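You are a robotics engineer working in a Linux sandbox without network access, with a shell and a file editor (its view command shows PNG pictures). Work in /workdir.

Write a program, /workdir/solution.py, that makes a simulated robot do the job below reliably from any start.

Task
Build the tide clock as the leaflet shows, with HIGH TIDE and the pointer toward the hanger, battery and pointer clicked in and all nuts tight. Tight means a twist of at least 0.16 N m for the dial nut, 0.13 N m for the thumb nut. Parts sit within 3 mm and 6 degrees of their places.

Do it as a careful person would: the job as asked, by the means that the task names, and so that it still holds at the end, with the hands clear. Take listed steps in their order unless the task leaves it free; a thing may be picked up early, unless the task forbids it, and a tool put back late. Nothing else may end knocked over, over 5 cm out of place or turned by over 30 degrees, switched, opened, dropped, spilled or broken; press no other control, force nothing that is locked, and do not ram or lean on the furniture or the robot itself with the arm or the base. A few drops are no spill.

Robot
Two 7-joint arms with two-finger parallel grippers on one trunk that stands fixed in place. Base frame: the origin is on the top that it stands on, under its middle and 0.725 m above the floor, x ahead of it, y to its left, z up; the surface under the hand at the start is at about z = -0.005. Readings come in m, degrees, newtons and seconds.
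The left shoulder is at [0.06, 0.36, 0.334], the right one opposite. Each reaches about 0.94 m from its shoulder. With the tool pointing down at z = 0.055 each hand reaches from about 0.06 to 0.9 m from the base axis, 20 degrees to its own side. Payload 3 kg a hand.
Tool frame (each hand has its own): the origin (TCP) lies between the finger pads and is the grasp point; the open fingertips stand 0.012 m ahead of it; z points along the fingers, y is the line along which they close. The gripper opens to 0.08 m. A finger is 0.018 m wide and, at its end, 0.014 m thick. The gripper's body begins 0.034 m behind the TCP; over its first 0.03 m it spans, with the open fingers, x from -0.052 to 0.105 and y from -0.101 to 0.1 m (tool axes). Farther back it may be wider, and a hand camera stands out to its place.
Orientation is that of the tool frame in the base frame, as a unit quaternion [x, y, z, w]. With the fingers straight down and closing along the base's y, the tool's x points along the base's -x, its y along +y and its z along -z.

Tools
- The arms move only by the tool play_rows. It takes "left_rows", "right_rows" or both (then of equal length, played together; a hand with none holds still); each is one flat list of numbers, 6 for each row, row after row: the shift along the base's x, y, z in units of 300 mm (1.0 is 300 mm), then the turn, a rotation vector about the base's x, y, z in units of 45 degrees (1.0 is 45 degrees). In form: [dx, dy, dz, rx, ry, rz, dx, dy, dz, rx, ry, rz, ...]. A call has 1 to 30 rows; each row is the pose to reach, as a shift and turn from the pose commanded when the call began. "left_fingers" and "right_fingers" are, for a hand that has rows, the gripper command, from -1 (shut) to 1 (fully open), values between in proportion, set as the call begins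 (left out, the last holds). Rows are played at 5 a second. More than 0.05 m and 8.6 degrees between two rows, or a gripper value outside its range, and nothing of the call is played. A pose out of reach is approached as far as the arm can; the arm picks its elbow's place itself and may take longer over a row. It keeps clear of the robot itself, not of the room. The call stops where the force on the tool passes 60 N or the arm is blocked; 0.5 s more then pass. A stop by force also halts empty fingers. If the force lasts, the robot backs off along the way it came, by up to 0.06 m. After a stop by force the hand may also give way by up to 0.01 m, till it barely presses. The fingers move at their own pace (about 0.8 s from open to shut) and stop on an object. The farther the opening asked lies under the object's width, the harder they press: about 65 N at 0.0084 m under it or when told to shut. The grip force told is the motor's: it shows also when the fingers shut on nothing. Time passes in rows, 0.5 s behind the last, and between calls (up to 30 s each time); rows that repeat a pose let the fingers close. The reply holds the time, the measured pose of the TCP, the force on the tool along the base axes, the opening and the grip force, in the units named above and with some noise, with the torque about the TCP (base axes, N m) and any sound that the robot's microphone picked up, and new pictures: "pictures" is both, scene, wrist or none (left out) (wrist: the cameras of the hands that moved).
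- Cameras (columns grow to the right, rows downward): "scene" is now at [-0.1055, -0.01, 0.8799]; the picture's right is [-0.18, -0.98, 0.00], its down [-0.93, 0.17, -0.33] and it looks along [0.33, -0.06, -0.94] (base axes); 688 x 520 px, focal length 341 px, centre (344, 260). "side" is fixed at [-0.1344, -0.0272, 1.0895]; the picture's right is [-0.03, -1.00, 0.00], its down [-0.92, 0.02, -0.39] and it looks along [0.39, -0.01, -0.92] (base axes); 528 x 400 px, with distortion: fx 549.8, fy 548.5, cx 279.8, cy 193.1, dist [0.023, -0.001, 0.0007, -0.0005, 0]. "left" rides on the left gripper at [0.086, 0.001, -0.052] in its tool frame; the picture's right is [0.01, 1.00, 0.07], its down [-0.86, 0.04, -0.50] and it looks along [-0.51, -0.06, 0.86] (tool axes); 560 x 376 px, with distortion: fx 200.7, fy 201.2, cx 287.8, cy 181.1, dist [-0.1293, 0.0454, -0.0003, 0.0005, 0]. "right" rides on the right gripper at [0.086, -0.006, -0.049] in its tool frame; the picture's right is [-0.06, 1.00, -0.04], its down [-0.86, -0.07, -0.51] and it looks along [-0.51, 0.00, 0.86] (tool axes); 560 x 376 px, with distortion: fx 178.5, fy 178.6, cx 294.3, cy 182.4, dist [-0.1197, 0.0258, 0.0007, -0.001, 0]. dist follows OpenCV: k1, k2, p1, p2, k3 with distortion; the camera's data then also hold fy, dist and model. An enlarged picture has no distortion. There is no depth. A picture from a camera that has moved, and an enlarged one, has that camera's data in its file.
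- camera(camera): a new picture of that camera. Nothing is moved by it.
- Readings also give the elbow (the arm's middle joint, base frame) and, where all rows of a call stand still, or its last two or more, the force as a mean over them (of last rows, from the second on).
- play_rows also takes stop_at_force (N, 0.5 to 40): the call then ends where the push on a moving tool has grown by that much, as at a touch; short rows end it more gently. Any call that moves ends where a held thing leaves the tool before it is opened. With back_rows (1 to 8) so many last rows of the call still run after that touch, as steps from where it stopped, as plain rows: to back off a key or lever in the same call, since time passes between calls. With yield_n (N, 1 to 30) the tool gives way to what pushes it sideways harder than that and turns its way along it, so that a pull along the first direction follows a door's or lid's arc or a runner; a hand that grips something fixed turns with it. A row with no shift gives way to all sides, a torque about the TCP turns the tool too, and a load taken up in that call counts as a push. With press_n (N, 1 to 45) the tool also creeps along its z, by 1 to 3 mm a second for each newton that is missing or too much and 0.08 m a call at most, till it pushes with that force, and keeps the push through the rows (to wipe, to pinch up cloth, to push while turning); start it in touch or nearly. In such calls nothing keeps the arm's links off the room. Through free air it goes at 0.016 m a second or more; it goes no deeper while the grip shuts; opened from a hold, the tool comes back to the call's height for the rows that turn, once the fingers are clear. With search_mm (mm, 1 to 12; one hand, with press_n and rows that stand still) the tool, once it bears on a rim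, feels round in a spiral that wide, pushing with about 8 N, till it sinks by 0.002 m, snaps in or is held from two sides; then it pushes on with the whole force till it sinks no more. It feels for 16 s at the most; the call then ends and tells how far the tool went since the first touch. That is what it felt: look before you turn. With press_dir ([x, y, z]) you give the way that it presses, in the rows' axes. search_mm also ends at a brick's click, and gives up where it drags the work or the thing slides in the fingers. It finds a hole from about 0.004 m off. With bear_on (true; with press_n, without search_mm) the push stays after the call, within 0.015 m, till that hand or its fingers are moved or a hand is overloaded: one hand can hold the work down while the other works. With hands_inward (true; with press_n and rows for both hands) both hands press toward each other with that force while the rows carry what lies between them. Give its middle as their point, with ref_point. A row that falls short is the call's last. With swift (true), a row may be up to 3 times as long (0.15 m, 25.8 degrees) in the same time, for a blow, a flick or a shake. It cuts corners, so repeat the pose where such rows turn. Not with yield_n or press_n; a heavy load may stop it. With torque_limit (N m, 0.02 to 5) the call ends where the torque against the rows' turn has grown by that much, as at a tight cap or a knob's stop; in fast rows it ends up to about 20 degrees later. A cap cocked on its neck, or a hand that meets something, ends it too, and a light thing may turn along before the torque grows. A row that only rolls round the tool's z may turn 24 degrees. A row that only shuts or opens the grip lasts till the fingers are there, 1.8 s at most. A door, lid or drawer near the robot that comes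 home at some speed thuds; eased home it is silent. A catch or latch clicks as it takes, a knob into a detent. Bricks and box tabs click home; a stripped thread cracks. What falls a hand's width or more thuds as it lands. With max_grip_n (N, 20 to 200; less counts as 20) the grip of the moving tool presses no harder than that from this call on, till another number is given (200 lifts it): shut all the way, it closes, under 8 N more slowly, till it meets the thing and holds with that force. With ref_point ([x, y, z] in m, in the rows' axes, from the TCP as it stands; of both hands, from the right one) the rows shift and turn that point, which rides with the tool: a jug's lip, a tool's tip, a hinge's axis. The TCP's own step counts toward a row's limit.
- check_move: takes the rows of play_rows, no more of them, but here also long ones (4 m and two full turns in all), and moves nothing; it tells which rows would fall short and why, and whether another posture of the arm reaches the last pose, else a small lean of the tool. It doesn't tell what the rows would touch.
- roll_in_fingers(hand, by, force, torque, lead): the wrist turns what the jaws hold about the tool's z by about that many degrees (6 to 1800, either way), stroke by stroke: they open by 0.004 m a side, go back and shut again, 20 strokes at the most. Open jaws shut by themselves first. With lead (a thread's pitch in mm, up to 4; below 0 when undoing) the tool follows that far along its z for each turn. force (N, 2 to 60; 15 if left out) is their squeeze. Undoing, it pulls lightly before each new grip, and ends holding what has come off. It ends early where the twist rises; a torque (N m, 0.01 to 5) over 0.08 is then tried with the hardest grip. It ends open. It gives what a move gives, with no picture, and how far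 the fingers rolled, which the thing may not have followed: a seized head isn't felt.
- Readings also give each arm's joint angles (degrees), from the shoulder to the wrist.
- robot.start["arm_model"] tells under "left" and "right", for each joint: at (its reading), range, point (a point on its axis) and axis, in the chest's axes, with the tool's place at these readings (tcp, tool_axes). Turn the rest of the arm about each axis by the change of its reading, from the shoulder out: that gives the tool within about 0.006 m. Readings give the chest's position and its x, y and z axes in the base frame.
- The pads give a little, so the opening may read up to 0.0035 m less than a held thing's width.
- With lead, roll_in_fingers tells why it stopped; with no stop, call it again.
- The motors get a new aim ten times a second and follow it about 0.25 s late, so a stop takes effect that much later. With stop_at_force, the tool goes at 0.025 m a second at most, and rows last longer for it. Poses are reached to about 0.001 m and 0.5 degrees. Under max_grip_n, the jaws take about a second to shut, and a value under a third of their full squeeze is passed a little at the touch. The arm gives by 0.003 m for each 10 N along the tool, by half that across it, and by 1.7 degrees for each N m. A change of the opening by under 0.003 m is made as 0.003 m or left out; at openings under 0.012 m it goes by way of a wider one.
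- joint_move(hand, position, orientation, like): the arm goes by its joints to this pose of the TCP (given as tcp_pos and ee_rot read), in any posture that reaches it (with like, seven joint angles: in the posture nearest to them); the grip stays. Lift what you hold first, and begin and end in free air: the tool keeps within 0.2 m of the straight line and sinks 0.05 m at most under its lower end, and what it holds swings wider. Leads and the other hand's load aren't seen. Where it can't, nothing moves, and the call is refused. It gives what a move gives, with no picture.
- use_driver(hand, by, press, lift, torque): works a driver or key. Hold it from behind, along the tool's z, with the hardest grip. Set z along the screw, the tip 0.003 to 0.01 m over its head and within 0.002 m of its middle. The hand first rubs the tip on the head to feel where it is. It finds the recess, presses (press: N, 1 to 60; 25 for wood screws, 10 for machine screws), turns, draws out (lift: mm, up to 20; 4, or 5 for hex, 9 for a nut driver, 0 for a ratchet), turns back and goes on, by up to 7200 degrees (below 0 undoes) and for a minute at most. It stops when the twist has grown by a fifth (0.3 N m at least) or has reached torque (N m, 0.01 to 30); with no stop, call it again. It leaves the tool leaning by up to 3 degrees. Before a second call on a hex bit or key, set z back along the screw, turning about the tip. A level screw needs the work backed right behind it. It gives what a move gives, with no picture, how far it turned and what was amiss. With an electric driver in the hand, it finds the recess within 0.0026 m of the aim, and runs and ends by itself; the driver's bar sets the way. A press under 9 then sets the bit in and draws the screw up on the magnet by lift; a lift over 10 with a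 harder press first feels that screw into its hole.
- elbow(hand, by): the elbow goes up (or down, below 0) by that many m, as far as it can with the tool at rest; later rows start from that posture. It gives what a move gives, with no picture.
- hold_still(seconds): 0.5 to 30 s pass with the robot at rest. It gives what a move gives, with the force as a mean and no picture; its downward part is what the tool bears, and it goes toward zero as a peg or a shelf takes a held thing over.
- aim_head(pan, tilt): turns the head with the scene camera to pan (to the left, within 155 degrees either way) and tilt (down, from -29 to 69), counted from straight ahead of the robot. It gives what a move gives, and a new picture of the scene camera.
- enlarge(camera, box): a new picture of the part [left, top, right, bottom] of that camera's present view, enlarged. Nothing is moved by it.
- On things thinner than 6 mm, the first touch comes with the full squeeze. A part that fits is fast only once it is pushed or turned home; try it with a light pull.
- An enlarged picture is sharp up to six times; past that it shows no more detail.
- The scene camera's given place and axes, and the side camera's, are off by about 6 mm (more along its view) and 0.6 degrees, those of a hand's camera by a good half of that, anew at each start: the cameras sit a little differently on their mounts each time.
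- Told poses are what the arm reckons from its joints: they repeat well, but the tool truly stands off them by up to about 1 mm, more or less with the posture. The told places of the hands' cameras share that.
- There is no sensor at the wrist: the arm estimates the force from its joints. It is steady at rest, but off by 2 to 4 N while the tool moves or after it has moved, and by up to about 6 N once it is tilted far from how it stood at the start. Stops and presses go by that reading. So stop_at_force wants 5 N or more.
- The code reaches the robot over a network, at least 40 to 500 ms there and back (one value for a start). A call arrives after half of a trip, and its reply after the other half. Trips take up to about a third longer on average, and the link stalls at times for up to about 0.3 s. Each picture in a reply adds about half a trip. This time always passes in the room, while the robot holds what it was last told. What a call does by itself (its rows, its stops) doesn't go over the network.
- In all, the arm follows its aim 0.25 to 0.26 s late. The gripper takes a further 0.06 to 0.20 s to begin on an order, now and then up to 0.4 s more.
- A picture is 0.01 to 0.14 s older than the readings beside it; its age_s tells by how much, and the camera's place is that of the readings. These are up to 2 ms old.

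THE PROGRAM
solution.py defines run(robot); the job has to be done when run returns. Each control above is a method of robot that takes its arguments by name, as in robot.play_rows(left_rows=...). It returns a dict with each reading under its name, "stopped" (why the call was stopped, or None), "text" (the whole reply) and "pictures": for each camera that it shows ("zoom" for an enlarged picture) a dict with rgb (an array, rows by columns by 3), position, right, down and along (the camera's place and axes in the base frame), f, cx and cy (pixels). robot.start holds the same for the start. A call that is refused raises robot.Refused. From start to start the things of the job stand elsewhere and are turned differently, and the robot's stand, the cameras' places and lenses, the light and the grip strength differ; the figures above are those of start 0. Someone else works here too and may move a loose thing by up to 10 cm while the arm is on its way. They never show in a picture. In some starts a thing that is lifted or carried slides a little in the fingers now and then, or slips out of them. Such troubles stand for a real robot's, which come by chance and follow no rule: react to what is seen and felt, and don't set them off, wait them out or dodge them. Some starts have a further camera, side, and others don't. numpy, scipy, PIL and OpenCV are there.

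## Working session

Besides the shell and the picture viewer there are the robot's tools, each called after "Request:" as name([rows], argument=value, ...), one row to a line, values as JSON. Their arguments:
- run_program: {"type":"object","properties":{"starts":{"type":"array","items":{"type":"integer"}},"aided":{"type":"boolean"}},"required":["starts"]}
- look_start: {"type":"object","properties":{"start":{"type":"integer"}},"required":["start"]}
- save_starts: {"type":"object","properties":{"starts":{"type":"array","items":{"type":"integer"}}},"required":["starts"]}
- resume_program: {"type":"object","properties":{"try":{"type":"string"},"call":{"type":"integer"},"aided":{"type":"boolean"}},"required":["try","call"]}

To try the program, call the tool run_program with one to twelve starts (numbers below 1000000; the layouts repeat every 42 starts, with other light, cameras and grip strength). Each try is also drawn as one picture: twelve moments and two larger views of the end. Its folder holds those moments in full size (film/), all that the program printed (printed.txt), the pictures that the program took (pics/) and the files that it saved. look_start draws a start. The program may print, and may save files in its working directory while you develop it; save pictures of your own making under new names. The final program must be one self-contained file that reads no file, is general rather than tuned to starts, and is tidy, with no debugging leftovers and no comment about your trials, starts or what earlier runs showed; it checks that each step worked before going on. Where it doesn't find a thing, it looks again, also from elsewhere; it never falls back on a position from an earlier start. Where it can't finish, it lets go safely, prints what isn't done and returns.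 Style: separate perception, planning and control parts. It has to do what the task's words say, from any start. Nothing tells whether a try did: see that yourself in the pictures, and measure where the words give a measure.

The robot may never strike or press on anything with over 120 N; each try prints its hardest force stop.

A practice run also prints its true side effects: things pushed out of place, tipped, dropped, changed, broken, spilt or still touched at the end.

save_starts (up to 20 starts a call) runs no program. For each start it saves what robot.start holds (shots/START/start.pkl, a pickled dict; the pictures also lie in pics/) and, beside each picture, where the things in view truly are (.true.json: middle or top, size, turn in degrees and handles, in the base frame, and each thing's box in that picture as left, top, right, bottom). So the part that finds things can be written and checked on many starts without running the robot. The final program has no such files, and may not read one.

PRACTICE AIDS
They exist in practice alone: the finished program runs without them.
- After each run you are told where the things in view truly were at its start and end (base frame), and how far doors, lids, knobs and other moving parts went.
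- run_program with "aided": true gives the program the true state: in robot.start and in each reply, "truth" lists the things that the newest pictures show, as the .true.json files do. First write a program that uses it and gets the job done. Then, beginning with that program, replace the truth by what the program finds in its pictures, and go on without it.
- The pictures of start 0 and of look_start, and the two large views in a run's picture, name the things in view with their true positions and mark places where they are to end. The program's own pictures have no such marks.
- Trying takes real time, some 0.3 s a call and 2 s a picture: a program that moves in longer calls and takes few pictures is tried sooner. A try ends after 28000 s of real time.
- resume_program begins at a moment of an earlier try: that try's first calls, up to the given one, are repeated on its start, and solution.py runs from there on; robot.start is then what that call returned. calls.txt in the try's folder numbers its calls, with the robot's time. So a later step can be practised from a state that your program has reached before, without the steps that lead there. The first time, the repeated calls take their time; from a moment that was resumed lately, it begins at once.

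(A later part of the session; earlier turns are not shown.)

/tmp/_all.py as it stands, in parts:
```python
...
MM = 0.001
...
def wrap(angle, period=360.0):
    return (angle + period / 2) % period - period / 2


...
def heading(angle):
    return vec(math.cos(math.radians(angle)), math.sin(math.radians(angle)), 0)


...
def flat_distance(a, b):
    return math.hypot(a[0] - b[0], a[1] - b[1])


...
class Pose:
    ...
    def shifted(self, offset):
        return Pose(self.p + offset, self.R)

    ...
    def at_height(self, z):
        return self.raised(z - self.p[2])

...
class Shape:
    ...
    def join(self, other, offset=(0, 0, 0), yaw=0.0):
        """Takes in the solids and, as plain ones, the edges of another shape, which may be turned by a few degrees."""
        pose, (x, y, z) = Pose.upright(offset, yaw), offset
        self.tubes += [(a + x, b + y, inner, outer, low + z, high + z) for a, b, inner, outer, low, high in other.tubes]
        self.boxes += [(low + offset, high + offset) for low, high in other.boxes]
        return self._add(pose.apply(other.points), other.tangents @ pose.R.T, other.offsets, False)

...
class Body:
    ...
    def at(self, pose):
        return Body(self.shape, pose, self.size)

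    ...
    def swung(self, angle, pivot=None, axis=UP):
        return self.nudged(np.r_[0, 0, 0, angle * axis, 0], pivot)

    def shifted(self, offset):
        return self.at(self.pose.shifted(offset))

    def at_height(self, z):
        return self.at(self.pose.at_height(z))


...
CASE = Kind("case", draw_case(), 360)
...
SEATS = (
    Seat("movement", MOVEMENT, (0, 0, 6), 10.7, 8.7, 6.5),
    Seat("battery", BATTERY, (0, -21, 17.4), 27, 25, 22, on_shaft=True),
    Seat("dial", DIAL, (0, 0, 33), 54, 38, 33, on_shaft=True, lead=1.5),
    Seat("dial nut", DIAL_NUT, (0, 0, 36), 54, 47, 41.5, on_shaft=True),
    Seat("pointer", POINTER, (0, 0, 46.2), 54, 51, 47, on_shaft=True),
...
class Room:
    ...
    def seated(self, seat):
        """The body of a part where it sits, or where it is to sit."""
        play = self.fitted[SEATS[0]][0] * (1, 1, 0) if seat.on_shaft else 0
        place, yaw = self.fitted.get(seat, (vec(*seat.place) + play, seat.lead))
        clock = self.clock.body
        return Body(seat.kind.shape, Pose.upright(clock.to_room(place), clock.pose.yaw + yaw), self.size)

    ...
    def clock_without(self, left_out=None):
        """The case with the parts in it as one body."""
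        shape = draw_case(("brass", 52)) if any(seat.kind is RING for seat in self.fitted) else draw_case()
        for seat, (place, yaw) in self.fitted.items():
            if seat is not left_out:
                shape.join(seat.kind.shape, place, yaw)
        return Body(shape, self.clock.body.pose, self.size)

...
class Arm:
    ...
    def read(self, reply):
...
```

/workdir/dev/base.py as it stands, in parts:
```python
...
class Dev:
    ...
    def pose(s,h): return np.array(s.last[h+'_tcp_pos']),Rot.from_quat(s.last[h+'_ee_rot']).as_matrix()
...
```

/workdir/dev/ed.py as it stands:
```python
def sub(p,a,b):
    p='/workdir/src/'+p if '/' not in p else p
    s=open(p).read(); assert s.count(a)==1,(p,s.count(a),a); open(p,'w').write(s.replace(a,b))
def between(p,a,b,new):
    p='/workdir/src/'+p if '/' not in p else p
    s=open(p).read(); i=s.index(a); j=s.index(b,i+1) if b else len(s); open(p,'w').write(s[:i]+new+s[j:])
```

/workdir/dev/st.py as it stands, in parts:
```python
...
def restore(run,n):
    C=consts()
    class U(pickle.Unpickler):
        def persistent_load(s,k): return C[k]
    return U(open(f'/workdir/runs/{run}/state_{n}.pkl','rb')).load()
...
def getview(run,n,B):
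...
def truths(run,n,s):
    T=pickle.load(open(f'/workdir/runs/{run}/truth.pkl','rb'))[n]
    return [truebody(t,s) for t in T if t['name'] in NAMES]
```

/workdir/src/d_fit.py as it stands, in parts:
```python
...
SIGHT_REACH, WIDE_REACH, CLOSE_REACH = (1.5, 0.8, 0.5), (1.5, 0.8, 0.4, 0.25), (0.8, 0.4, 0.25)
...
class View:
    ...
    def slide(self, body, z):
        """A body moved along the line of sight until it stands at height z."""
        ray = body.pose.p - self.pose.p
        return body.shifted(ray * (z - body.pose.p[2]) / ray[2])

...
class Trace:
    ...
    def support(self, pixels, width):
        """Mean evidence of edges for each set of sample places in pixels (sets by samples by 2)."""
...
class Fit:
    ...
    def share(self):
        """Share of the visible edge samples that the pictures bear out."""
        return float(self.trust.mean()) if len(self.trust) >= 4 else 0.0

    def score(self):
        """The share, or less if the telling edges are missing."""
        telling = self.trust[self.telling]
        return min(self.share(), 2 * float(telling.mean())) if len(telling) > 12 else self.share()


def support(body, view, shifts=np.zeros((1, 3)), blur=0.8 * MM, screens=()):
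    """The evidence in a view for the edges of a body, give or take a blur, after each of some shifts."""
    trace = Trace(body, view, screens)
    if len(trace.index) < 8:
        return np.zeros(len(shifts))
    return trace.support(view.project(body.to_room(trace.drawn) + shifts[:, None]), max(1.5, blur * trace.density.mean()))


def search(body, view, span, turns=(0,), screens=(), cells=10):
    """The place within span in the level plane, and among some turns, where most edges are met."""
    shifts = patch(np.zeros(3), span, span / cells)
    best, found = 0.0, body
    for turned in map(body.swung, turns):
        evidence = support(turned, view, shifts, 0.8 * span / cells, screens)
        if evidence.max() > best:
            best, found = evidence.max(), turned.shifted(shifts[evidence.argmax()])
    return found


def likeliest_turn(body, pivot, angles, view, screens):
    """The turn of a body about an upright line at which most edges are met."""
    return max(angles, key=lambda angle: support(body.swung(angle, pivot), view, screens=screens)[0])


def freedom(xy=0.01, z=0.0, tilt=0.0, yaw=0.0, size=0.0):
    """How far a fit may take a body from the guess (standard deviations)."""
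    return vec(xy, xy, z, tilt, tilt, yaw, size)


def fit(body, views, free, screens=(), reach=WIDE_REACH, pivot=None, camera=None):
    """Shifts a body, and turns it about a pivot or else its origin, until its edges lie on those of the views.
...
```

```bash
cd /workdir; cat src/n_screw.py src/p_job.py
```

```text
# ======================================================================================
# Control: screwing down a nut
# ======================================================================================

THREAD_PITCH, THREAD_LENGTH = 1.0 * MM, 12 * MM
PERCH = 2.2 * MM  # a nut that has landed this much too high perches on the thread's end, and will drop onto it
LAST_GAP = 0.6 * MM  # from this height above its seat a nut is turned in small steps
TIGHTENING_STEP, SMALL_STEP, LARGE_STEP, TIGHTENING_TURN = 10.0, 15.0, 150.0, 55.0
HOLDING_FORCES = {DIAL_NUT: (6.0, 12.0, 20.0), THUMB_NUT: (6.0, 20.0, 34.0, 44.0)}
MOST_TWIST = 0.45


class Screwing:
    """Screws down a nut that sits on its thread.

    Only the table's friction holds the clock. So it starts to turn along when the nut comes down on its seat,
    and from then on the hand presses it onto the table to get the nut tight.
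    """

    def __init__(self, lookout, arm, seat, move):
        self.lookout, self.room, self.arm, self.seat, self.move = lookout, lookout.room, arm, seat, move
        self.wide = move.width + SLACK_TO_TAKE
        usual_gap = (seat.landing - seat.place[2]) * self.room.size * MM
        if self.room.gap(seat) > usual_gap + PERCH:
            self.room.set_gap(seat, usual_gap)
        self.advance, self.first_gaps, self.idle_twists = 0.0, [self.room.gap(seat)], []
        self.span, self.opening, self.unloaded, self.gripped_at = 0.0, arm.opening, arm.force, arm.pose.p

    @property
    def point(self):
        """Where the tool holds the nut, by what was last seen of it."""
        return tool_pose(self.room.seated(self.seat), self.move.grip).p - UP * min(self.room.gap(self.seat), 0)

    def approach(self):
        arm, point = self.arm, self.point
        start = Pose(point, pointing_down(stroke_range(self.room, arm.hand, point, self.wide)[1]))
        if not arm.travel(start.raised(0.025), self.wide) or arm.feel_down(point[2] + 1 * MM):
            raise Setback(f"the {arm.hand} hand cannot get round the {self.seat.name}")

    def regrip(self):
        """Opens round the nut, rolls back by whole facets and shuts on it again."""
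        arm = self.arm
        arm.ease_off()
        point = self.point if flat_distance(self.point, arm.pose.p) > 2.5 * MM else arm.pose.at_height(self.point[2]).p
        rolls = vec(*stroke_range(self.room, arm.hand, point, self.wide)) - Posture(arm.hand, arm.aim).yaw
        low, high = np.clip(rolls, *arm.roll_limits)
        back = max((high + 1) // 45 * 45, 0)
        arm.roll(back, self.wide, point)
        arm.set_fingers(0.0)
        self.span, self.opening, self.unloaded, self.gripped_at = back - low, arm.opening, arm.force, arm.pose.p
        if not self.move.fills(arm.opening) or self.span < SMALL_STEP:
            raise Setback(f"the {arm.hand} hand cannot turn the {self.seat.name}")

    def turn(self, angle):
        """Turns the hand clockwise; tells how far the clock went round with it, and whether the fingers slipped."""
        arm = self.arm
        arm.roll(-angle)
        along = self.lookout.watch_turning(arm, self.seat, angle)
        self.span -= angle
        self.advance += (angle - along) / 360 * THREAD_PITCH * self.room.size
        self.room.set_gap(self.seat, np.median(self.first_gaps) - self.advance)
        slipped = abs(arm.opening - self.opening) > 0.5 * MM
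        if slipped:
            self.opening = arm.opening
        return along if along > 4.5 else 0.0, slipped

    def run_down(self):
        """Turns the nut, in smaller steps as it nears its seat; tells whether it came to hold against the hand."""
        while self.advance < THREAD_LENGTH:
            if self.span < SMALL_STEP:
                self.regrip()
                self.first_gaps.append(self.lookout.gauge_nut(self.arm, self.seat) + self.advance)
                self.arm.bear_down(HOLDING_FORCES[self.seat.kind][0])
            turns_left = (self.room.gap(self.seat) - LAST_GAP) / THREAD_PITCH
            resisted = any(self.turn(min(self.span, np.clip(0.4 * 360 * turns_left, SMALL_STEP, LARGE_STEP))))
            self.idle_twists.append(self.arm.twist)
            if resisted:
                return True
        return False

    def tighten(self):
        """Turns the nut on, pressing harder each time the clock turns along; tells whether it held against the hand."""
        arm, forces = self.arm, list(HOLDING_FORCES[self.seat.kind])
        turned, resisted = 0.0, False
        while forces and turned < TIGHTENING_TURN:
            if self.span < TIGHTENING_STEP or np.linalg.norm(arm.pose.p - self.gripped_at) > 1.3 * MM:
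                self.regrip()
            inward = (self.room.clock.body.pose.p - arm.pose.p) * (1, 1, 0) / (STUD_X * MM)
            arm.push(forces[0] * (0.2 * inward - UP), self.unloaded)
            along, slipped = self.turn(TIGHTENING_STEP)
            if arm.twist - np.median(self.idle_twists) > MOST_TWIST and resisted:
                break
            turned += TIGHTENING_STEP - along
            resisted = resisted or slipped or along > 0
            if along:
                forces.pop(0)
        return resisted

    def run(self):
        """Tells whether the nut came tight."""
        if np.linalg.norm(self.arm.pose.p - self.point) > 0.008:
            self.approach()
        while self.run_down():
            if self.tighten():
                return True
        return False


# ======================================================================================
# Control: the job
# ======================================================================================

CLICK_FORCES = (10, 17, 24, 31, 38, 44, 50, 54)
PROBES = [(np.zeros(3), angle) for angle in (0, 0.6, -0.6)] + [(shift, 0) for shift in around(0.8, 0, 5) * MM]
PROBES += [(2 * shift, 2.5 * angle) for shift, angle in PROBES[1:]]
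TRIES_PER_STEP = 8


class Builder:
    """Puts the parts into the clock, one at a time.

    For the part in hand, tried lists the moves made so far, bumps the grip poses that the fingers could not get down to,
    and landings the places where it was to be set down.
    """

    def __init__(self, robot):
        self.robot = robot
        self.room = Room(find_table(View(robot.start["pictures"]["scene"]), NOMINAL_LEVEL))
        self.arms = {hand: Arm(robot, hand, self.room) for hand in HANDS}
        self.lookout = Lookout(robot, self.room, self.arms)
        self.move = None
        self.tried, self.bumps, self.landings = [], [], []
        self.fast = False

    def failures(self, move):
        """How much counts against a move: earlier tries of it, and still more a bump where it would put the fingers."""
        bumps = sum(flat_distance(pose.p, move.taking.p) < 3 * MM and abs(wrap(pose.yaw - move.taking.yaw, 180)) < 20
                    for pose in self.bumps)
        return self.tried.count(move.key) + 3 * bumps

    def candidates(self, thing, seat):
        """Moves for a thing, the best first; a change of hands counts against a move, and so do failures."""
        def cost(move):
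            arm = self.arms[move.hand]
            return move.cost + 0.6 * arm.parked + (0.4 + arm.calibrations) * (not arm.calibrated) + self.failures(move)

        def untired(moves):
            return itertools.islice((move for move in moves if self.failures(move) < 3), 30)

        direct = sorted(moves_into_clock(self.room, thing, seat), key=cost)
        yield from (move for move in direct if cost(move) < 4)
        yield from untired(moves_to_fetch(self.room, thing, seat))
        yield from (move for move in direct if cost(move) >= 4)
        yield from untired(moves_to_make_room(self.room, thing, seat))

    def within_reach(self, move):
        """Whether the robot can get its hand to the thing, lift it and carry it to its goal."""
        if move.thing.perched and not self.arms[move.hand].calibrated:
            return False
        arm, room = self.lookout.use(move.hand), self.room.supposing(move.thing, None)
        there = arm.way(move.taking, Bulk(move.width + SLACK_TO_TAKE), column(room, move.taking, move.laden))
        onward = room.routes(arm.hand, move.taking, tool_pose(move.goal, move.grip), move.laden)
        return bool(there) and any(arm.reaches(there + rows) for rows in itertools.islice(onward, 6))

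    def choose(self, thing, seat):
        """A move that the robot can make, planned on a close look by the hand that is to make it, and that look."""
        views = {}
        for _ in range(5):
            move = next(filter(self.within_reach, self.candidates(thing, seat)), None)
            if move and (move.hand, move.thing) in views:
                self.tried.append(move.key)
                return move, views[move.hand, move.thing]
            if move:
                arm = self.arms[move.hand]
                views[arm.hand, move.thing] = self.lookout.study(arm, move.thing, move.taking, move.width + SLACK_TO_TAKE)
                self.lookout.place_neighbours(arm, move.thing)
            elif not views:
                arm = self.lookout.use(nearer_hand(thing.body.pose.p))
                views[arm.hand, thing] = self.lookout.study(arm, thing, arm.aim)
                self.lookout.place_neighbours(arm, thing)
            else:
                break
            arm.raise_elbow()
        if thing.score < 0.75:
            self.lookout.doubts.append(thing)
        raise Setback(f"no hand can get at the {thing.kind.name}")

    def hover(self, arm, thing):
        """Brings the open fingers over a thing."""
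        move = self.move
        height = max(thing.body.top + 0.004 - thing.body.to_room(move.grip.spot)[2], 0.016)
        pose = tool_pose(thing.body, move.grip)
        if not arm.travel(pose.raised(height), move.width + SLACK_TO_TAKE, column(self.room, pose, move.laden)):
            raise Setback(f"there is no way to the {thing.kind.name}")

    def grasp(self, arm, thing):
        pose = tool_pose(thing.body, self.move.grip)
        arm.go(pose.at_height(arm.aim.p[2]))
        if arm.feel_down(pose.p[2], 2.5 * MM):
            self.bumps.append(pose)
            raise Setback(f"the fingers met something above the {thing.kind.name}")
        arm.set_fingers(0.0)
        if not self.move.fills(arm.opening):
            raise Setback(f"the fingers did not close on the {thing.kind.name}")

    def take(self, arm, thing, from_above):
        self.hover(arm, thing)
        from_aside = arm.look(thing.body.edges, 0.012)
        body = triangulate(thing, self.room.level, from_above, from_aside, [TRUNK, *self.room.screens(thing)])
        if not body:
            raise Setback(f"the {thing.kind.name} is no longer under the hand")
        thing.body = body
        self.lookout.handled[thing.kind] += 1
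        self.grasp(arm, thing)
        held = thing.body.at(arm.pose.inverse() @ thing.body.pose)
        arm.load = Thing(thing.kind, held.shifted(held.to_room(self.move.grip.spot) * (0, -1, 0)))
        self.room.loose.remove(thing)
        self.landings = []
        arm.rise()

    def let_go(self, arm):
        arm.ease_off()
        arm.set_fingers(self.move.width + self.move.grip.slack * MM)
        arm.load = None
        arm.rise(0.02)

    def set_down(self, arm, first=()):
        """Puts the load on the table, at the first free place where nothing turns out to lie under it.

        If there is no way to any such place, the load is lowered onto whatever is under the hand.
        """
        room, tried = self.room, self.landings
        for goal in itertools.chain(first, resting_places(room, arm.hand, arm.load, self.move.grip), [self.move.thing.body]):
            pose = tool_pose(goal, self.move.grip)
            if any(flat_distance(goal.pose.p, place) < 0.03 for place in tried):
                continue
            if not arm.travel(column(room, pose, arm.bulk)[-1], then=[pose]) or not arm.reaches([pose]):
                continue
            tried.append(goal.pose.p)
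            if not arm.feel_down(pose.p[2] + 0.022, 0.025):
                arm.feel_down(pose.p[2] - 0.006)
            if arm.pose.p[2] < pose.p[2] + 0.004 or len(tried) > 2:
                room.loose.append(Thing(arm.load.kind, settled(room, arm.load.kind, goal, self.move.grip)))
                return self.let_go(arm)
            arm.rise()
        try:
            arm.feel_down(room.level)
        finally:
            self.let_go(arm)

    def seat_pose(self, arm, seat, height, skew=0.0):
        """The tool's pose that holds the load upright over its seat, its foot at a height in the case's drawing."""
        wanted, held = self.room.seated(seat).pose, arm.load.body.pose
        planned, symmetry = self.move.goal.pose.yaw, seat.kind.symmetry
        yaw = planned + wrap(wanted.yaw - planned, symmetry) + skew if symmetry else planned
        foot = wanted.at_height(self.room.height(height)).p
        R = turn((0, 0, yaw)) @ held.R.T if symmetry else pointing_down(yaw + self.move.grip.yaw)
        return Pose(foot - R @ held.p, R)

    def line_up(self, arm, seat):
        if not self.move.fills(arm.opening) or not self.lookout.line_up(arm, seat):
            raise Setback(f"the {seat.name} has slipped in the fingers")

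    def bring_over(self, arm, seat):
        for _ in range(3):
            if not arm.travel(self.seat_pose(arm, seat, CASE.shape.height).raised(0.018)):
                raise Setback(f"there is no way to the clock with the {seat.name}")
            if self.lookout.track_clock(arm):
                return self.line_up(arm, seat)
            self.lookout.study(arm, self.room.clock, arm.aim)
        raise Setback("the clock is not under the hand")

    def lower_into(self, arm, seat):
        """Lowers the load until it rests inside its seat; if it stops higher, lines it up anew and tries a little aside."""
        wide = seat.kind in (DIAL, RING)
        for shift, skew in PROBES:
            arm.go(self.seat_pose(arm, seat, seat.entry + 5))
            self.line_up(arm, seat)
            arm.go(self.seat_pose(arm, seat, seat.entry + 3, skew).shifted(shift))
            if not arm.feel_down(self.seat_pose(arm, seat, seat.place[2] - 4).p[2], 1 * MM):
                break
            if wide:
                self.line_up(arm, seat)
            if arm.carried.pose.p[2] < self.room.height(seat.inside) and (arm.carried.pose.tilt < 3.5 or not wide):
                return
            if not self.lookout.track_clock(arm):
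                break
        raise Setback(f"the {seat.name} does not go into its place")

    def push_home(self, arm, z):
        """Presses harder and harder until something clicks or the tool is down at a height."""
        unloaded = arm.force - UP * TOUCH_FORCE
        for force in CLICK_FORCES:
            if not arm.heard_click and arm.pose.p[2] > z:
                arm.push(-force * UP, unloaded)

    def press_in(self, arm, seat):
        """Clicks in a part that lies on its catch, with the tips of the shut fingers."""
        room, part = self.room, self.room.seated(seat)
        top = part.to_room(vec(0, -4 * (seat.kind is BATTERY), seat.kind.shape.height)) - UP * room.gap(seat)
        for pose in poses_to_press(room, arm.hand, top, part.pose.yaw + vec(90, 270)):
            if arm.travel(pose.raised(0.026), 0.0):
                arm.go(pose.raised(0.01))
                arm.feel_down(pose.p[2] - 2 * MM)
                self.push_home(arm, pose.p[2] - 1.5 * MM)
                home = arm.heard_click or arm.pose.p[2] < pose.p[2] + 1.5 * MM
                arm.rise(0.02)
                return home
        return False

    def fasten(self, arm, seat):
        """Clicks a part in or screws it down, if it needs that, lets go of it, and notes whether it is fast."""
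        if seat.kind in NUTS:
            arm.load = None
            self.fast = Screwing(self.lookout, arm, seat, self.move).run()
            self.let_go(arm)
        else:
            if arm.load and seat.kind is POINTER:
                self.push_home(arm, arm.pose.p[2] - 3 * MM)
            if arm.load:
                self.let_go(arm)
            self.fast = seat.kind not in (BATTERY, POINTER) or arm.heard_click or self.press_in(arm, seat)
        if self.fast:
            self.room.set_gap(seat, 0.0)

    def straighten(self, arm, seat):
        """Turns a part on the shaft until it points the right way."""
        part = Thing(seat.kind, self.room.seated(seat))
        self.hover(arm, part)
        self.grasp(arm, part)
        arm.go(tool_pose(part.body.swung(-self.room.skew(seat)), self.move.grip))
        self.let_go(arm)

    def insert(self, seat):
        """Brings a part from the table into its seat and fastens it."""
        room, self.fast = self.room, False
        for _ in range(4):
            thing = self.lookout.find(seat)
            if room.is_seated(seat, thing.body):
                room.loose.remove(thing)
                return room.build_in(seat, thing.body)
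            self.move, view = self.choose(thing, seat)
            arm = self.arms[self.move.hand]
            self.take(arm, self.move.thing, view)
            if self.move.into_clock:
                break
            self.set_down(arm, [self.move.goal])
        else:
            raise Setback(f"the {seat.name} cannot be taken so that it fits")
        arm.heard_click = False
        self.bring_over(arm, seat)
        self.lower_into(arm, seat)
        room.build_in(seat, room.seated(seat).at_height(arm.carried.pose.p[2]))
        self.fasten(arm, seat)

    def fit_part(self, seat):
        """Puts a part in, and mends what a look at it shows, until it sits true and fast."""
        if seat not in self.room.fitted:
            self.insert(seat)
        arm = self.lookout.use(self.move.hand)
        for most_skew in (3.0, 3.0, 5.5, 5.5):
            followed = self.room.clock.body.pose.yaw
            self.lookout.inspect(arm, seat)
            if seat.kind in NUTS and abs(wrap(self.room.clock.body.pose.yaw - followed)) > 6:
                self.fast = False  # the clock only seemed to turn along with the nut
            if seat.kind in (DIAL, POINTER) and abs(self.room.skew(seat)) > most_skew:
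                self.straighten(arm, seat)
            elif not self.fast:
                self.fasten(arm, seat)
            else:
                self.lookout.handled -= Counter([seat.kind])
                self.tried, self.bumps = [], []
                return
        raise Setback(f"the {seat.name} does not sit as it should")

    def free_hands(self):
        """Leaves both hands empty, open and above the table."""
        for arm in self.arms.values():
            if arm.parked:
                continue
            if arm.load and self.move.fills(arm.opening):
                arm.rise()
                self.set_down(arm)
            elif self.move:
                self.let_go(arm)

    def attempt(self, step):
        """Does a step, starting over with a new survey after a setback; tells whether it got done."""
        for again in range(TRIES_PER_STEP):
            try:
                if again:
                    self.free_hands()
                    self.lookout.survey()
                step()
                return True
            except (Setback, self.robot.Refused) as setback:
                print(f"Setback: {setback}")
        return False

    def begin(self):
        for arm in self.arms.values():
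            arm.play(straight(arm.aim, arm.aim.at_height(max(arm.aim.p[2], CLEAR_HEIGHT))))
        self.lookout.survey()

    def finish(self):
        self.free_hands()
        for arm in self.arms.values():
            arm.park()


def run(robot):
    builder = Builder(robot)
    undone = list(SEATS)
    if builder.attempt(builder.begin):
        while undone and builder.attempt(lambda: builder.fit_part(undone[0])):
            undone.pop(0)
    builder.attempt(builder.finish)
    print("Not done: " + ", ".join(seat.name for seat in undone) if undone else "The tide clock is built.")
```

```bash
cd /workdir; cat src/m_look.py
```

```text
# ======================================================================================
# Control: looking
# ======================================================================================

HEAD_TILES = list(itertools.product(((-0.1, 0.36), (0.26, 0.78)), ((-0.68, 0.08), (-0.08, 0.64))))
OUT_OF_THE_HEADS_SIGHT = [(0.19, -0.47), (0.33, -0.54), (0.11, 0.0), (0.19, 0.47), (0.33, 0.54)]
SEARCH_DISC = Shape().circle(100, 0, 16).tube(0, 100, 0, 1)


class Lookout:
    """Takes the pictures that keep the room's map true, and lets one arm at a time into the room.

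    doubts are sightings that led to nothing. handled counts, by kind, the things that were gripped but are not
    in the clock, and so may have tipped over or fallen onto something.
    """

    def __init__(self, robot, room, arms):
        self.robot, self.room, self.arms = robot, room, arms
        self.head = None
        self.doubts = []
        self.handled = Counter()

    def colours(self, camera, view, screens=()):
        room = self.room
        places = room.table.places(0.008)
        places = places[view.shows(view.project(places))]
        for body in room.obstacles:
            places = places[body.distance(places + UP * 0.002) > 0.012]
        if len(places) > 20:
            camera.tone = main_tone(tones(view.sample(view.project(places))), camera.tone)
        tone = main_tone(tones(view.smooth[::8, ::8]).reshape(-1, 3)) if camera.tone is None else camera.tone
        return Colours(view, tone, [*room.fixtures, *screens])

    def missing(self, kind):
        wanted = 1 if kind is REST else sum(seat.kind is kind and seat not in self.room.fitted for seat in SEATS)
        return wanted - sum(thing.kind is kind for thing in self.room.loose)

    def gather(self, pictures):
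        """Adds the missing loose things that some pictures show, the large ones first and tipped ones last."""
        room, places = self.room, self.room.table.places(0.003)
        places = places[room.leaflet.distance(places + UP * 0.002) > 0.01]
        rounds = [(kind, [kind], 0.5) for kind in KINDS] + [(kind, kind.tipped, 0.6) for kind in self.handled if kind.tipped]
        for kind, lies, least in rounds:
            if self.missing(kind) <= 0:
                continue
            seen = [thing for colours in pictures for thing in spot(kind, lies, colours, places, room.size)]
            for thing, doubt in itertools.product(seen, self.doubts):
                if doubt.kind is kind and flat_distance(doubt.body.pose.p, thing.body.pose.p) < 0.02:
                    thing.score *= 0.85
            while self.missing(kind) > 0 and (best := surest(seen, least)):
                room.loose.append(best)
                seen = [thing for thing in seen if flat_distance(thing.body.pose.p, best.body.pose.p) > 0.015]
                for colours in pictures:
                    colours.hide(best.body)

    def find_clock(self, overview):
        """Finds the case, with whatever is in it, from the head; at first its size is open, too."""
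        room = self.room
        kind, sizes = (room.clock.kind, [room.size]) if room.clock else (CASE, [1.0, 0.9, 0.95, 1.05, 1.1])
        seen = []
        for place in overview.peaks(kind.shape, room.table.places(0.006), sizes[0], 3):
            colours = self.colours(self.head, self.head.look(ORIGIN, place[None], 0.15))
            for size in sizes:
                seen += [(thing, colours.view) for thing in spot(kind, [kind], colours, patch(place, 0.021, 0.003), size, 1)]
            if surest((thing for thing, _ in seen), 0.75):
                break
        clock = surest(thing for thing, _ in seen)
        if not clock and self.handled:
            clock = room.clock  # a lost part may be covering it; a hand looks at it again before anything is put in
        if not clock:
            raise Setback("the case is not to be seen")
        if not room.clock:
            clock.body = fit(clock.body, [dict(seen)[clock]], freedom(yaw=3, size=0.03), reach=(2, 1, 0.6)).body
        room.clock, room.size = clock, clock.body.size

    def survey(self):
        """Maps the table anew from the head, with both arms out of the way."""
        room = self.room
        for arm in self.arms.values():
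            arm.park()
        if not self.head:
            self.head = Camera(self.robot, "scene", self.robot.aim_head(pan=0, tilt=69)["pictures"]["scene"], ORIGIN)
        overview = self.colours(self.head, self.head.look(ORIGIN))
        if not room.leaflet:
            room.leaflet = find_leaflet(overview, room.table)
            overview.hide(room.leaflet)
        self.find_clock(overview)
        room.loose = []
        self.gather([self.colours(self.head, self.head.look(ORIGIN, lattice(xs, ys, room.level)), [room.clock.body])
                     for xs, ys in HEAD_TILES])

    def search_table(self, kind):
        """Looks over the table with the hands' cameras until a missing thing turns up."""
        room = self.room
        places = np.vstack([[(x, y, room.level) for x, y in OUT_OF_THE_HEADS_SIGHT],
                            *(lattice((0.05, 0.22, 0.39, 0.56), y, room.level) for y in np.arange(-0.54, 0.55, 0.18))])
        for place in places[room.table.covers(places, -0.04)]:
            if any(fixture.distance(place[None] + UP * 0.01)[0] < 0 for fixture in room.fixtures):
                continue
            arm = self.use(nearer_hand(place))
            disc = Body(SEARCH_DISC, Pose(place))
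            if self.hover_over(arm, disc, arm.aim):
                self.gather([self.colours(arm.camera, arm.look(disc.edges, 0.02), room.screens())])
            if any(thing.kind is kind for thing in room.loose):
                return

    def look_round(self, arm, place, span):
        """Slanting views from two sides of all that lies within a span of a place."""
        disc, views = Body(SEARCH_DISC, Pose(place).raised(0.04)), []
        middle = bearing(place - SHOULDERS[arm.hand]) + MIDDLE_TWIST[arm.hand]
        for twist in (70, -70):
            if self.hover_over(arm, disc, Pose(place, pointing_down(middle + twist)), slant=25):
                views.append(arm.look(disc.pose.apply(around(span, 0)), 0.02))
        return views

    def spot_on(self, hosts, arm, views, kind, likely, place, span):
        """The best sighting of a part that may lie on some bodies; its twin, if that is in the clock, does not count."""
        twins = [self.room.seated(seat) for seat in self.room.fitted if seat.kind is kind]
        colours = self.colours(arm.camera, views[0], twins)
        thing = spot_perched(kind, colours, views[1], Ground(self.room.level, hosts), likely, place, span)
        if any((np.abs(thing.body.pose.p - twin.pose.p) < (0.04, 0.04, 0.006)).all() for twin in twins):
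            thing.score = 0.0
        return thing

    def search_tops(self, seat):
        """Looks for a part that a hand has lost on the clock, and on the other large things, and gives it if it is there."""
        room, kind = self.room, seat.kind
        span, landed = 0.075 + 0.8 * kind.shape.radius * MM, room.seated(seat).at_height(room.height(seat.landing))
        hosts = [thing.body for thing in room.things if thing.kind is not kind and thing.body.radius > 0.055]
        for host, arm in itertools.product(hosts, sorted(self.arms.values(), key=lambda arm: arm.parked)):
            views = self.look_round(self.use(arm.hand), host.pose.p, span) if arm.calibrated else []
            if len(views) == 2 and (thing := self.spot_on(hosts, arm, views, kind, landed, host.pose.p, span)).score > 0.55:
                return thing
        return None

    def find(self, seat):
        """The loose thing that is to go into a seat."""
        def known(least=0.0):
            return surest((thing for thing in self.room.loose if thing.kind is seat.kind), least)

        if seat.kind in self.handled and not known(0.7) and (perched := self.search_tops(seat)):
            self.room.loose = [thing for thing in self.room.loose if thing is not known()] + [perched]
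            return perched
        if not known():
            self.search_table(seat.kind)
        if not known():
            raise Setback(f"the {seat.name} is nowhere to be seen")
        return known()

    def use(self, hand):
        """Gives the room to one arm."""
        arm = self.arms[hand]
        for other in self.arms.values():
            if other is not arm:
                other.park()
        if not arm.calibrated:
            self.calibrate(arm)
        return arm

    def hover_over(self, arm, body, like, opening=None, distance=None, slant=0):
        bulk = replace(arm.bulk, opening=opening or arm.opening)
        poses = viewpoints(self.room, arm.hand, arm.camera, body, like, bulk, distance, slant)
        return any(arm.travel(pose, opening) for pose in itertools.islice(poses, 10))

    def find_again(self, arm, thing, view, span, least):
        """Tells whether a view shows a thing within a span of its known place with some score, and notes where."""
        room = self.room
        colours = self.colours(arm.camera, view, room.screens(thing))
        kind = thing.kind if arm.calibrated else replace(thing.kind, heights=(0, -7, 7, -14, 14))
        lies = [kind, *kind.tipped] if kind in self.handled else [kind]
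        seen = spot(kind, lies, colours, patch(thing.body.pose.at_height(room.level).p, span, 0.003), room.size, 2)
        found = surest([*seen, confirm(kind, colours, thing.body, (-3, 0, 3) if thing.lie.symmetry else (0,))], least)
        if found:
            thing.body, thing.score = found.body, found.score
        return bool(found)

    def tell_lie(self, arm, thing, from_above):
        """Settles, with a second look from aside, on which face and on what a thing lies; tells whether it is there."""
        room, kind, place = self.room, thing.kind, thing.body.pose.at_height(self.room.level).p
        if not self.hover_over(arm, thing.body, arm.aim, distance=0.13 + thing.body.radius, slant=50):
            return False
        from_aside = arm.look(thing.body.edges, 0.016)
        colours, places = self.colours(arm.camera, from_above, room.screens(thing)), patch(place, 0.012, 0.003)
        lies = [replace(lie, heights=(height,)) for lie in (kind, *kind.tipped) for height in lie.heights]
        bodies = [seen.body for lie in lies for seen in spot(kind, [lie], colours, places, room.size, 1)]
        views = [from_above, from_aside]
        flat = best_fit(bodies or [thing.body], views, freedom(z=0.5 * MM, yaw=3), colours.screens, SIGHT_REACH)
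        found = Thing(kind, flat.body, flat.score(), thing.perched and not bodies)
        if found.score < 0.7:
            perched = self.spot_on(room.screens(thing), arm, views, kind, thing.body, place, 0.024)
            found = perched if perched.score > found.score + 0.1 else found
        if found.score > 0.4:
            thing.body, thing.perched = found.body, found.perched
        return found.score > 0.5

    def study(self, arm, thing, like, opening=None, distance=None):
        """Looks down on a thing from close by, following it if it has been moved, and returns that view."""
        slant = 0
        for _ in range(4):
            if not self.hover_over(arm, thing.body, like, opening, distance, slant):
                break
            view = arm.look(thing.body.edges, 0.022)
            there = not thing.perched and self.find_again(arm, thing, view, 0.021, 0.45 if thing.kind.symmetry else 0.6)
            if thing.kind in self.handled and self.tell_lie(arm, thing, view) or there:
                return view
            if not self.find_again(arm, thing, arm.look(), 0.135, 0.53):
                if slant:
                    break
                slant, distance = 30, 0.24
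        self.doubts.append(thing)
        raise Setback(f"the {thing.kind.name} does not show where it was seen")

    def place_neighbours(self, arm, thing):
        """Makes the places of the loose things close beside a thing exact."""
        room = self.room
        for other in room.loose:
            if other is not thing and other.body.distance(thing.body.edges).min() < 0.02:
                colours = self.colours(arm.camera, arm.look(other.body.edges, 0.016), room.screens(other))
                found = confirm(other.kind, colours, other.body, (-4, 0, 4) if other.lie.symmetry else (0,))
                if found.score > 0.65:
                    other.body = found.body

    def touch_rim(self, arm):
        """The height at which the shut fingers meet the case's rim, or what lies on it, and that height in the drawing."""
        room = self.room
        drawn = max([RIM_HEIGHT, *(seat.place[2] + seat.kind.shape.height for seat in room.fitted if seat.kind in (DIAL, RING))])
        yaw = room.clock.body.pose.yaw
        for angle in sorted((90, 270, 45, 135, 225, 315), key=lambda angle: abs(wrap(angle + yaw, 180)), reverse=True):
            point = room.clock.body.to_room(67 * heading(angle) + UP * drawn)
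            for pose in poses_to_press(room, arm.hand, point, yaw + angle + vec(0, 180)):
                if arm.travel(pose.raised(0.018), 0.0) and arm.feel_down(pose.p[2] - 0.018):
                    return arm.pose.p[2] - FINGERTIP, drawn
        raise Setback(f"the {arm.hand} hand did not meet the case's rim")

    def calibrate(self, arm):
        """Finds how a hand's camera truly sits, and the table's height and the parts' size, on the case.

        Each new attempt looks from other sides.
        """
        room, clock = self.room, self.room.clock
        known, views, sightings = clock.body.pose.p, [], []
        middle = bearing(known - SHOULDERS[arm.hand]) + MIDDLE_TWIST[arm.hand]
        sense = (np.sign(Posture(arm.hand, arm.aim).twist) or 1) * (-0.85) ** (arm.calibrations % 4)
        arm.calibrations += 1
        for twist, distance in ((110, None), (20, 0.16), (-70, 0.24), (-130, 0.16)):
            views.append(self.study(arm, clock, Pose(known, pointing_down(middle + sense * twist)), 0.0, distance))
            sightings.append(clock.body)
            clock.body = clock.body.at_height(room.level)
        found = fit_camera(sightings, views, room.level, 0.004)
        if not found:
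            raise Setback("the pictures of the case do not agree")
        clock.body = found.body
        touched, drawn = self.touch_rim(arm)
        arm.rise()
        found = fit_camera(sightings, [*views, arm.look(clock.body.edges, 0.006)], touched - drawn * found.body.size * MM, 0.0)
        measured = any(other.calibrated for other in self.arms.values())
        if not found or measured and abs(found.body.pose.p[2] - room.level) > 4 * MM:
            raise Setback("the case does not stand where the hand felt it")
        offset = found.body.pose.p - known
        if measured or np.linalg.norm(offset) > 0.04:
            offset = offset * (0, 0, 1)
        room.correct(offset, found.body.size)
        self.head.error = self.head.error + np.r_[offset @ self.head.mount.R, NO_ERROR[3:]]
        clock.body, arm.camera.error, arm.calibrated = found.body, found.camera_error, True

    def fix_clock(self, view, screens, by_movement=False):
        """Makes the clock's place exact by the edges of the case alone, or of the movement alone."""
        room, clock = self.room, self.room.clock
        pieces = [replace(clock.body, shape=CASE.shape), *(room.seated(seat) for seat in SEATS if seat in room.fitted)]
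        guide, turns = (pieces.pop(1), [0]) if by_movement else (pieces.pop(0), [0, -1.5, 1.5])
        found = best_fit([guide.swung(angle) for angle in turns], [view], freedom(xy=0.6 * MM, z=0.5 * MM, yaw=max(turns) / 2),
                         [*screens, *pieces], CLOSE_REACH, bias=0.12)
        if found.score() > 0.45:
            exact = view.slide(found.body, guide.pose.p[2]).pose @ guide.pose.inverse() @ clock.body.pose
            clock.body = clock.body.at(Pose.upright(exact.p, exact.yaw))

    def track_clock(self, arm, screens=()):
        """Tells whether the clock is still about where it was, and notes its exact place."""
        clock = self.room.clock
        view = arm.look(clock.body.edges, 0.006)
        body = search(clock.body, view, 3 * MM, (0, -2, 2), screens, cells=4)
        found = fit(body, [view], freedom(z=1 * MM, yaw=2), screens)
        if found.score() < 0.4 and found.share() < 0.47:
            return False
        clock.body = view.slide(found.body, self.room.level)
        self.fix_clock(view, screens)
        return True

    def line_up(self, arm, seat):
        """Measures, in one picture, how the load sits in the fingers and where that stands which is to take it."""
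        room, carried, tool = self.room, arm.carried, arm.pose
        view = arm.look(np.vstack([carried.edges, room.seated(seat).edges]), 0.008)
        view.screens, screens = [arm.fingers], [room.clock.body]
        turning = 3 * bool(seat.kind.symmetry)
        found = fit(carried, [view], freedom(xy=0.4 * MM, z=0.5 * MM, tilt=0.5, yaw=turning), screens, CLOSE_REACH, tool.p)
        if found.score() < 0.7:
            guesses = [search(carried, view, 6 * MM, screens=screens), *slides(carried, tool)]
            slid = best_fit(guesses, [view], freedom(xy=1.5 * MM, z=2 * MM, tilt=3, yaw=turning), screens, pivot=tool.p)
            found = slid if slid.score() > found.score() + 0.1 else found
        if found.score() < 0.35:
            return False
        arm.load.body = carried.at(tool.inverse() @ found.body.pose)
        if found.body.pose.p[2] > room.height(seat.entry):
            self.fix_clock(view, [found.body], seat.on_shaft)
        return True

    def inspect(self, arm, seat):
        """Looks at a part in the clock, from several sides if need be, and notes how it sits or that it is not there."""
        room = self.room
        for aside in (0, 90, -180):
            self.study(arm, room.clock, arm.aim.nudged(vec(0, 0, 0, 0, 0, aside)))
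            self.track_clock(arm, [room.seated(seat)])
            part, screens = room.seated(seat), [room.clock_without(seat)]
            view = arm.look(part.edges, 0.01)
            turns = sorted(range(-18, 19, 3), key=abs) if seat.kind.symmetry else [0]
            found = fit(search(part, view, 3 * MM, turns, screens, cells=6), [view], freedom(z=0.7 * MM, yaw=max(turns)), screens)
            if found.score() > 0.4 and flat_distance(found.body.pose.p, part.pose.p) < 3.5 * MM:
                return room.build_in(seat, view.slide(found.body, part.pose.p[2]))
        room.build_in(seat, None)
        raise Setback(f"the {seat.name} is not in its place")

    def watch_turning(self, arm, seat, most):
        """How far the clock has turned with the nut that the hand is on, in degrees clockwise."""
        room, clock = self.room, self.room.clock
        body, nut = room.clock_without(seat), room.seated(seat)
        view = arm.look(body.edges, 0.004)
        turns = {0.0, likeliest_turn(body, nut.pose.p, np.arange(4, -most - 6, -1.0), view, [nut])}
        found = max((fit(body.swung(angle, nut.pose.p), [view], freedom(z=1 * MM, tilt=0.3, yaw=2), [nut], reach)
                     for angle in turns for reach in (WIDE_REACH, CLOSE_REACH)), key=Fit.score)
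        if found.share() < 0.3:
            raise Setback("the clock has moved away under the hand")
        seen = view.slide(found.body, room.level).pose
        middle = seen.apply(UP * (nut.pose.p[2] - room.level))
        clock.body = clock.body.at(Pose.upright(middle, seen.yaw).at_height(room.level))
        return wrap(body.pose.yaw - seen.yaw)

    def gauge_nut(self, arm, seat):
        """How far the nut between the fingers seems to stand above its seat."""
        room = self.room
        nut, known = room.seated(seat), room.clock_without(seat)
        view = arm.look(nut.edges, 0.016)
        clock = fit(known, [view], freedom(xy=1 * MM), [nut], CLOSE_REACH).body
        guesses = [nut.shifted(clock.pose.p - known.pose.p + UP * rise) for rise in vec(0, -1, 1) * MM]
        found = best_fit(guesses, [view], freedom(xy=0.0, z=1 * MM), [clock], reach=(0.5, 0.3, 0.2))
        return room.gap(seat) + found.body.pose.p[2] - nut.pose.p[2]
```

```bash
cd /workdir; grep -n "search(" src/*.py; grep -n "def patch" -A8 src/*.py; grep -n "def swung" -A8 src/*.py; cat dev/ed.py; cat dev/st.py
```

```text
src/d_fit.py:144:def search(body, view, span, turns=(0,), screens=(), cells=10):
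src/e_spot.py:160:    body = search(rough, view, 4 * MM, turns, colours.screens, cells=6)
src/m_look.py:281:        body = search(clock.body, view, 3 * MM, (0, -2, 2), screens, cells=4)
src/m_look.py:297:            guesses = [search(carried, view, 6 * MM, screens=screens), *slides(carried, tool)]
src/m_look.py:316:            found = fit(search(part, view, 3 * MM, turns, screens, cells=6), [view], freedom(z=0.7 * MM, yaw=max(turns)), screens)
src/b_shape.py:14:def patch(centre, span, spacing):
src/b_shape.py-15-    ticks = np.arange(-span, span + spacing / 2, spacing)
src/b_shape.py-16-    return lattice(ticks, ticks, 0) + centre
src/b_shape.py-17-
src/b_shape.py-18-
src/b_shape.py-19-class Shape:
src/b_shape.py-20-    """The drawing of a thing: samples of its edges and round outlines, of its colours, and its solids.
src/b_shape.py-21-
src/b_shape.py-22-    Telling edges are the few that set the thing apart from a turned or a similar one.
src/b_shape.py:184:    def swung(self, angle, pivot=None, axis=UP):
src/b_shape.py-185-        return self.nudged(np.r_[0, 0, 0, angle * axis, 0], pivot)
src/b_shape.py-186-
src/b_shape.py-187-    def shifted(self, offset):
src/b_shape.py-188-        return self.at(self.pose.shifted(offset))
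src/b_shape.py-189-
src/b_shape.py-190-    def at_height(self, z):
src/b_shape.py-191-        return self.at(self.pose.at_height(z))
src/b_shape.py-192-
def sub(p,a,b):
    p='/workdir/src/'+p if '/' not in p else p
    s=open(p).read(); assert s.count(a)==1,(p,s.count(a),a); open(p,'w').write(s.replace(a,b))
def between(p,a,b,new):
    p='/workdir/src/'+p if '/' not in p else p
    s=open(p).read(); i=s.index(a); j=s.index(b,i+1) if b else len(s); open(p,'w').write(s[:i]+new+s[j:])
from lib import *
def consts():
    G=globals(); C={'robot':None}
    for k,o in G.items():
        if isinstance(o,type): C[k]=o
    for k in (CASE,*KINDS): C['kind '+k.name]=k; C['shape '+k.name]=k.shape
    for k in KINDS:
        for i,l in enumerate(k.tipped): C['lie%d '%i+k.name]=l.shape
    for s in SEATS: C['seat '+s.name]=s
    return C
def restore(run,n):
    C=consts()
    class U(pickle.Unpickler):
        def persistent_load(s,k): return C[k]
    return U(open(f'/workdir/runs/{run}/state_{n}.pkl','rb')).load()
def pics(run):
    """my call number -> (camera, file)"""
    ns=[(int(l.split()[0]),l.split()[-1]) for l in open(f'/workdir/runs/{run}/log.txt') if '. enlarge' in l]
    fs=sorted(glob.glob(f'/workdir/runs/{run}/pics/*zoom.png'),key=lambda f:int(os.path.basename(f).split('_')[0]))
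    assert len(ns)==len(fs),(len(ns),len(fs))
    return {n:(c,f) for (n,c),f in zip(ns,fs)}
def getview(run,n,B):
    c,f=pics(run)[n]; cam=B.lookout.head if c=='scene' else B.arms[c].camera
    p=loadpic(f); tool=camera_pose(p)@cam.mount.inverse()
    v=View(p,np.r_[cam.error,0,0][:8],tool); v.n=n
    v.tool=tool; v.screens=[]
    if c!='scene':
        w=[float(l.split(' w')[1].split()[0]) for l in open(f'/workdir/runs/{run}/log.txt') if ' Tz ' in l and int(l.split()[0])<n and l.split()[4]==c[0]][-1]
        v.screens=[Body(draw_fingers(round(w)),v.tool)]
    return v
def truths(run,n,s):
    T=pickle.load(open(f'/workdir/runs/{run}/truth.pkl','rb'))[n]
    return [truebody(t,s) for t in T if t['name'] in NAMES]
```

```bash
cd /workdir/dev; cat > e1.py <<'EOF'
from ed import *
sub('d_fit.py','''def search(body, view, span, turns=(0,), screens=(), cells=10):
    """The place within span in the level plane, and among some turns, where most edges are met."""''','''def search(body, view, span, turns=(0,), screens=(), cells=10, pivot=None):
    """The place within span in the level plane, and among some turns, where most edges are met."""''')
sub('d_fit.py','''    for turned in map(body.swung, turns):
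''','''    for turned in (body.swung(angle, pivot) for angle in turns):
''')
sub('d_fit.py','''def likeliest_turn(body, pivot, angles, view, screens):
    """The turn of a body about an upright line at which most edges are met."""
    return max(angles, key=lambda angle: support(body.swung(angle, pivot), view, screens=screens)[0])


''','')
s=open('/workdir/src/d_fit.py').read().rstrip('\n')
s+='''


def fit_turned(body, pivot, angles, view, screens):
    """The fit of a body that may have turned about an upright line by one of some angles, and may have slid a little."""
    def fits(guess):
        return [fit(guess, [view], freedom(z=1 * MM, tilt=0.6, yaw=2), screens, reach) for reach in (WIDE_REACH, CLOSE_REACH)]

    likeliest = max(angles, key=lambda angle: support(body.swung(angle, pivot), view, screens=screens)[0])
    found = max((found for angle in {0.0, likeliest} for found in fits(body.swung(angle, pivot))), key=Fit.score)
    if found.score() < 0.5:
        found = max(found, *fits(search(body, view, 4 * MM, angles[::2], screens, 4, pivot)), key=Fit.score)
    return found


'''
open('/workdir/src/d_fit.py','w').write(s)
between('m_look.py','''        turns = {0.0, likeliest_turn(''','''        if found.share() < 0.3:''','''        found = fit_turned(body, nut.pose.p, np.arange(4, -most - 6, -1.0), view, [nut])
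''')
EOF
python e1.py; cd ..; python build.py dev/x_log.py; cd dev; cat > t51.py <<'EOF'
from st import *
import time
rng=np.random.default_rng(0)
for run,n,k,most in (('053_start116',1056,7,10),('053_start116',1063,7,10),('053_start119',545,6,150),('051_start71',773,7,150),('053_start113',260,3,110),('053_start113',269,3,110),('053_start113',279,3,10),('053_start115',741,7,150),('053_start115',743,7,150)):
    st=max(int(f.split('_')[-1][:-4]) for f in glob.glob(f'/workdir/runs/{run}/state_*') if int(f.split('_')[-1][:-4])<=n)
    B=restore(run,st)[0]; room=B.room; seat=SEATS[k]
    if run.endswith('113'): B=restore(run,293)[0]; room=B.room
    v=getview(run,n,B)
    T=[t for t in truths(run,n,room.size) if t is not None]; T=[t[1] if isinstance(t,tuple) else t for t in T]
    T=[t for t in T if t.shape is CASE.shape][0]
    o=[]
    for d in (0,2,3,3,4):
        a=rng.uniform(0,360)
        room.clock.body=room.clock.body.at(T.pose.at_height(room.level).shifted(heading(a)*d*MM))
        body, nut = room.clock_without(seat), room.seated(seat)
        t0=time.time()
        f=fit_turned(body,nut.pose.p,np.arange(4,-most-6,-1.0),v,[nut])
        o.append('%.2f y%.1f d%.1f %.1fs'%(f.score(),wrap(f.body.pose.yaw-body.pose.yaw),1e3*flat_distance(v.slide(f.body,room.level).pose.p,T.pose.p),time.time()-t0))
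    print(run,n,' | '.join(o))
EOF
python t51.py
```

```text
053_start116 1056 0.54 y0.6 d0.5 0.2s | 0.54 y0.6 d0.5 0.3s | 0.54 y0.6 d0.5 0.3s | 0.54 y0.6 d0.5 0.3s | 0.54 y0.6 d0.5 0.5s
053_start116 1063 0.65 y0.2 d1.2 0.3s | 0.65 y0.3 d1.2 0.3s | 0.65 y0.3 d1.2 0.3s | 0.65 y0.4 d1.2 0.3s | 0.65 y0.1 d1.2 0.3s
053_start119 545 0.64 y0.6 d1.5 0.9s | 0.64 y0.6 d1.4 1.0s | 0.64 y0.6 d1.5 1.0s | 0.64 y0.6 d1.5 1.9s | 0.64 y0.6 d1.5 1.0s
051_start71 773 0.66 y0.1 d0.7 1.0s | 0.66 y0.1 d0.7 1.0s | 0.66 y0.3 d0.7 1.1s | 0.66 y0.2 d0.7 1.1s | 0.66 y0.1 d0.7 2.0s
053_start113 260 0.54 y0.1 d2.6 0.9s | 0.54 y-1.4 d2.6 0.5s | 0.46 y0.1 d3.6 0.9s | 0.51 y-1.4 d2.6 0.9s | 0.39 y-5.9 d1.1 0.9s
053_start113 269 0.46 y-1.9 d1.1 0.9s | 0.44 y-0.3 d2.4 0.9s | 0.44 y-0.3 d2.4 0.9s | 0.40 y-1.7 d2.4 0.9s | 0.39 y-1.7 d2.4 0.9s
053_start113 279 0.42 y-0.6 d2.4 0.3s | 0.65 y-0.8 d2.5 0.3s | 0.42 y-0.6 d2.4 0.3s | 0.66 y-0.8 d2.5 0.3s | 0.66 y-0.8 d2.5 0.3s
053_start115 741 0.69 y0.4 d0.7 1.0s | 0.69 y0.4 d0.7 1.0s | 0.69 y0.4 d0.7 2.1s | 0.69 y0.4 d0.7 2.1s | 0.68 y0.4 d0.7 2.1s
053_start115 743 0.64 y-0.9 d0.6 1.0s | 0.64 y-0.9 d0.6 1.0s | 0.64 y-0.9 d0.6 1.1s | 0.64 y-0.9 d0.6 1.1s | 0.64 y-0.9 d0.6 1.1s
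```

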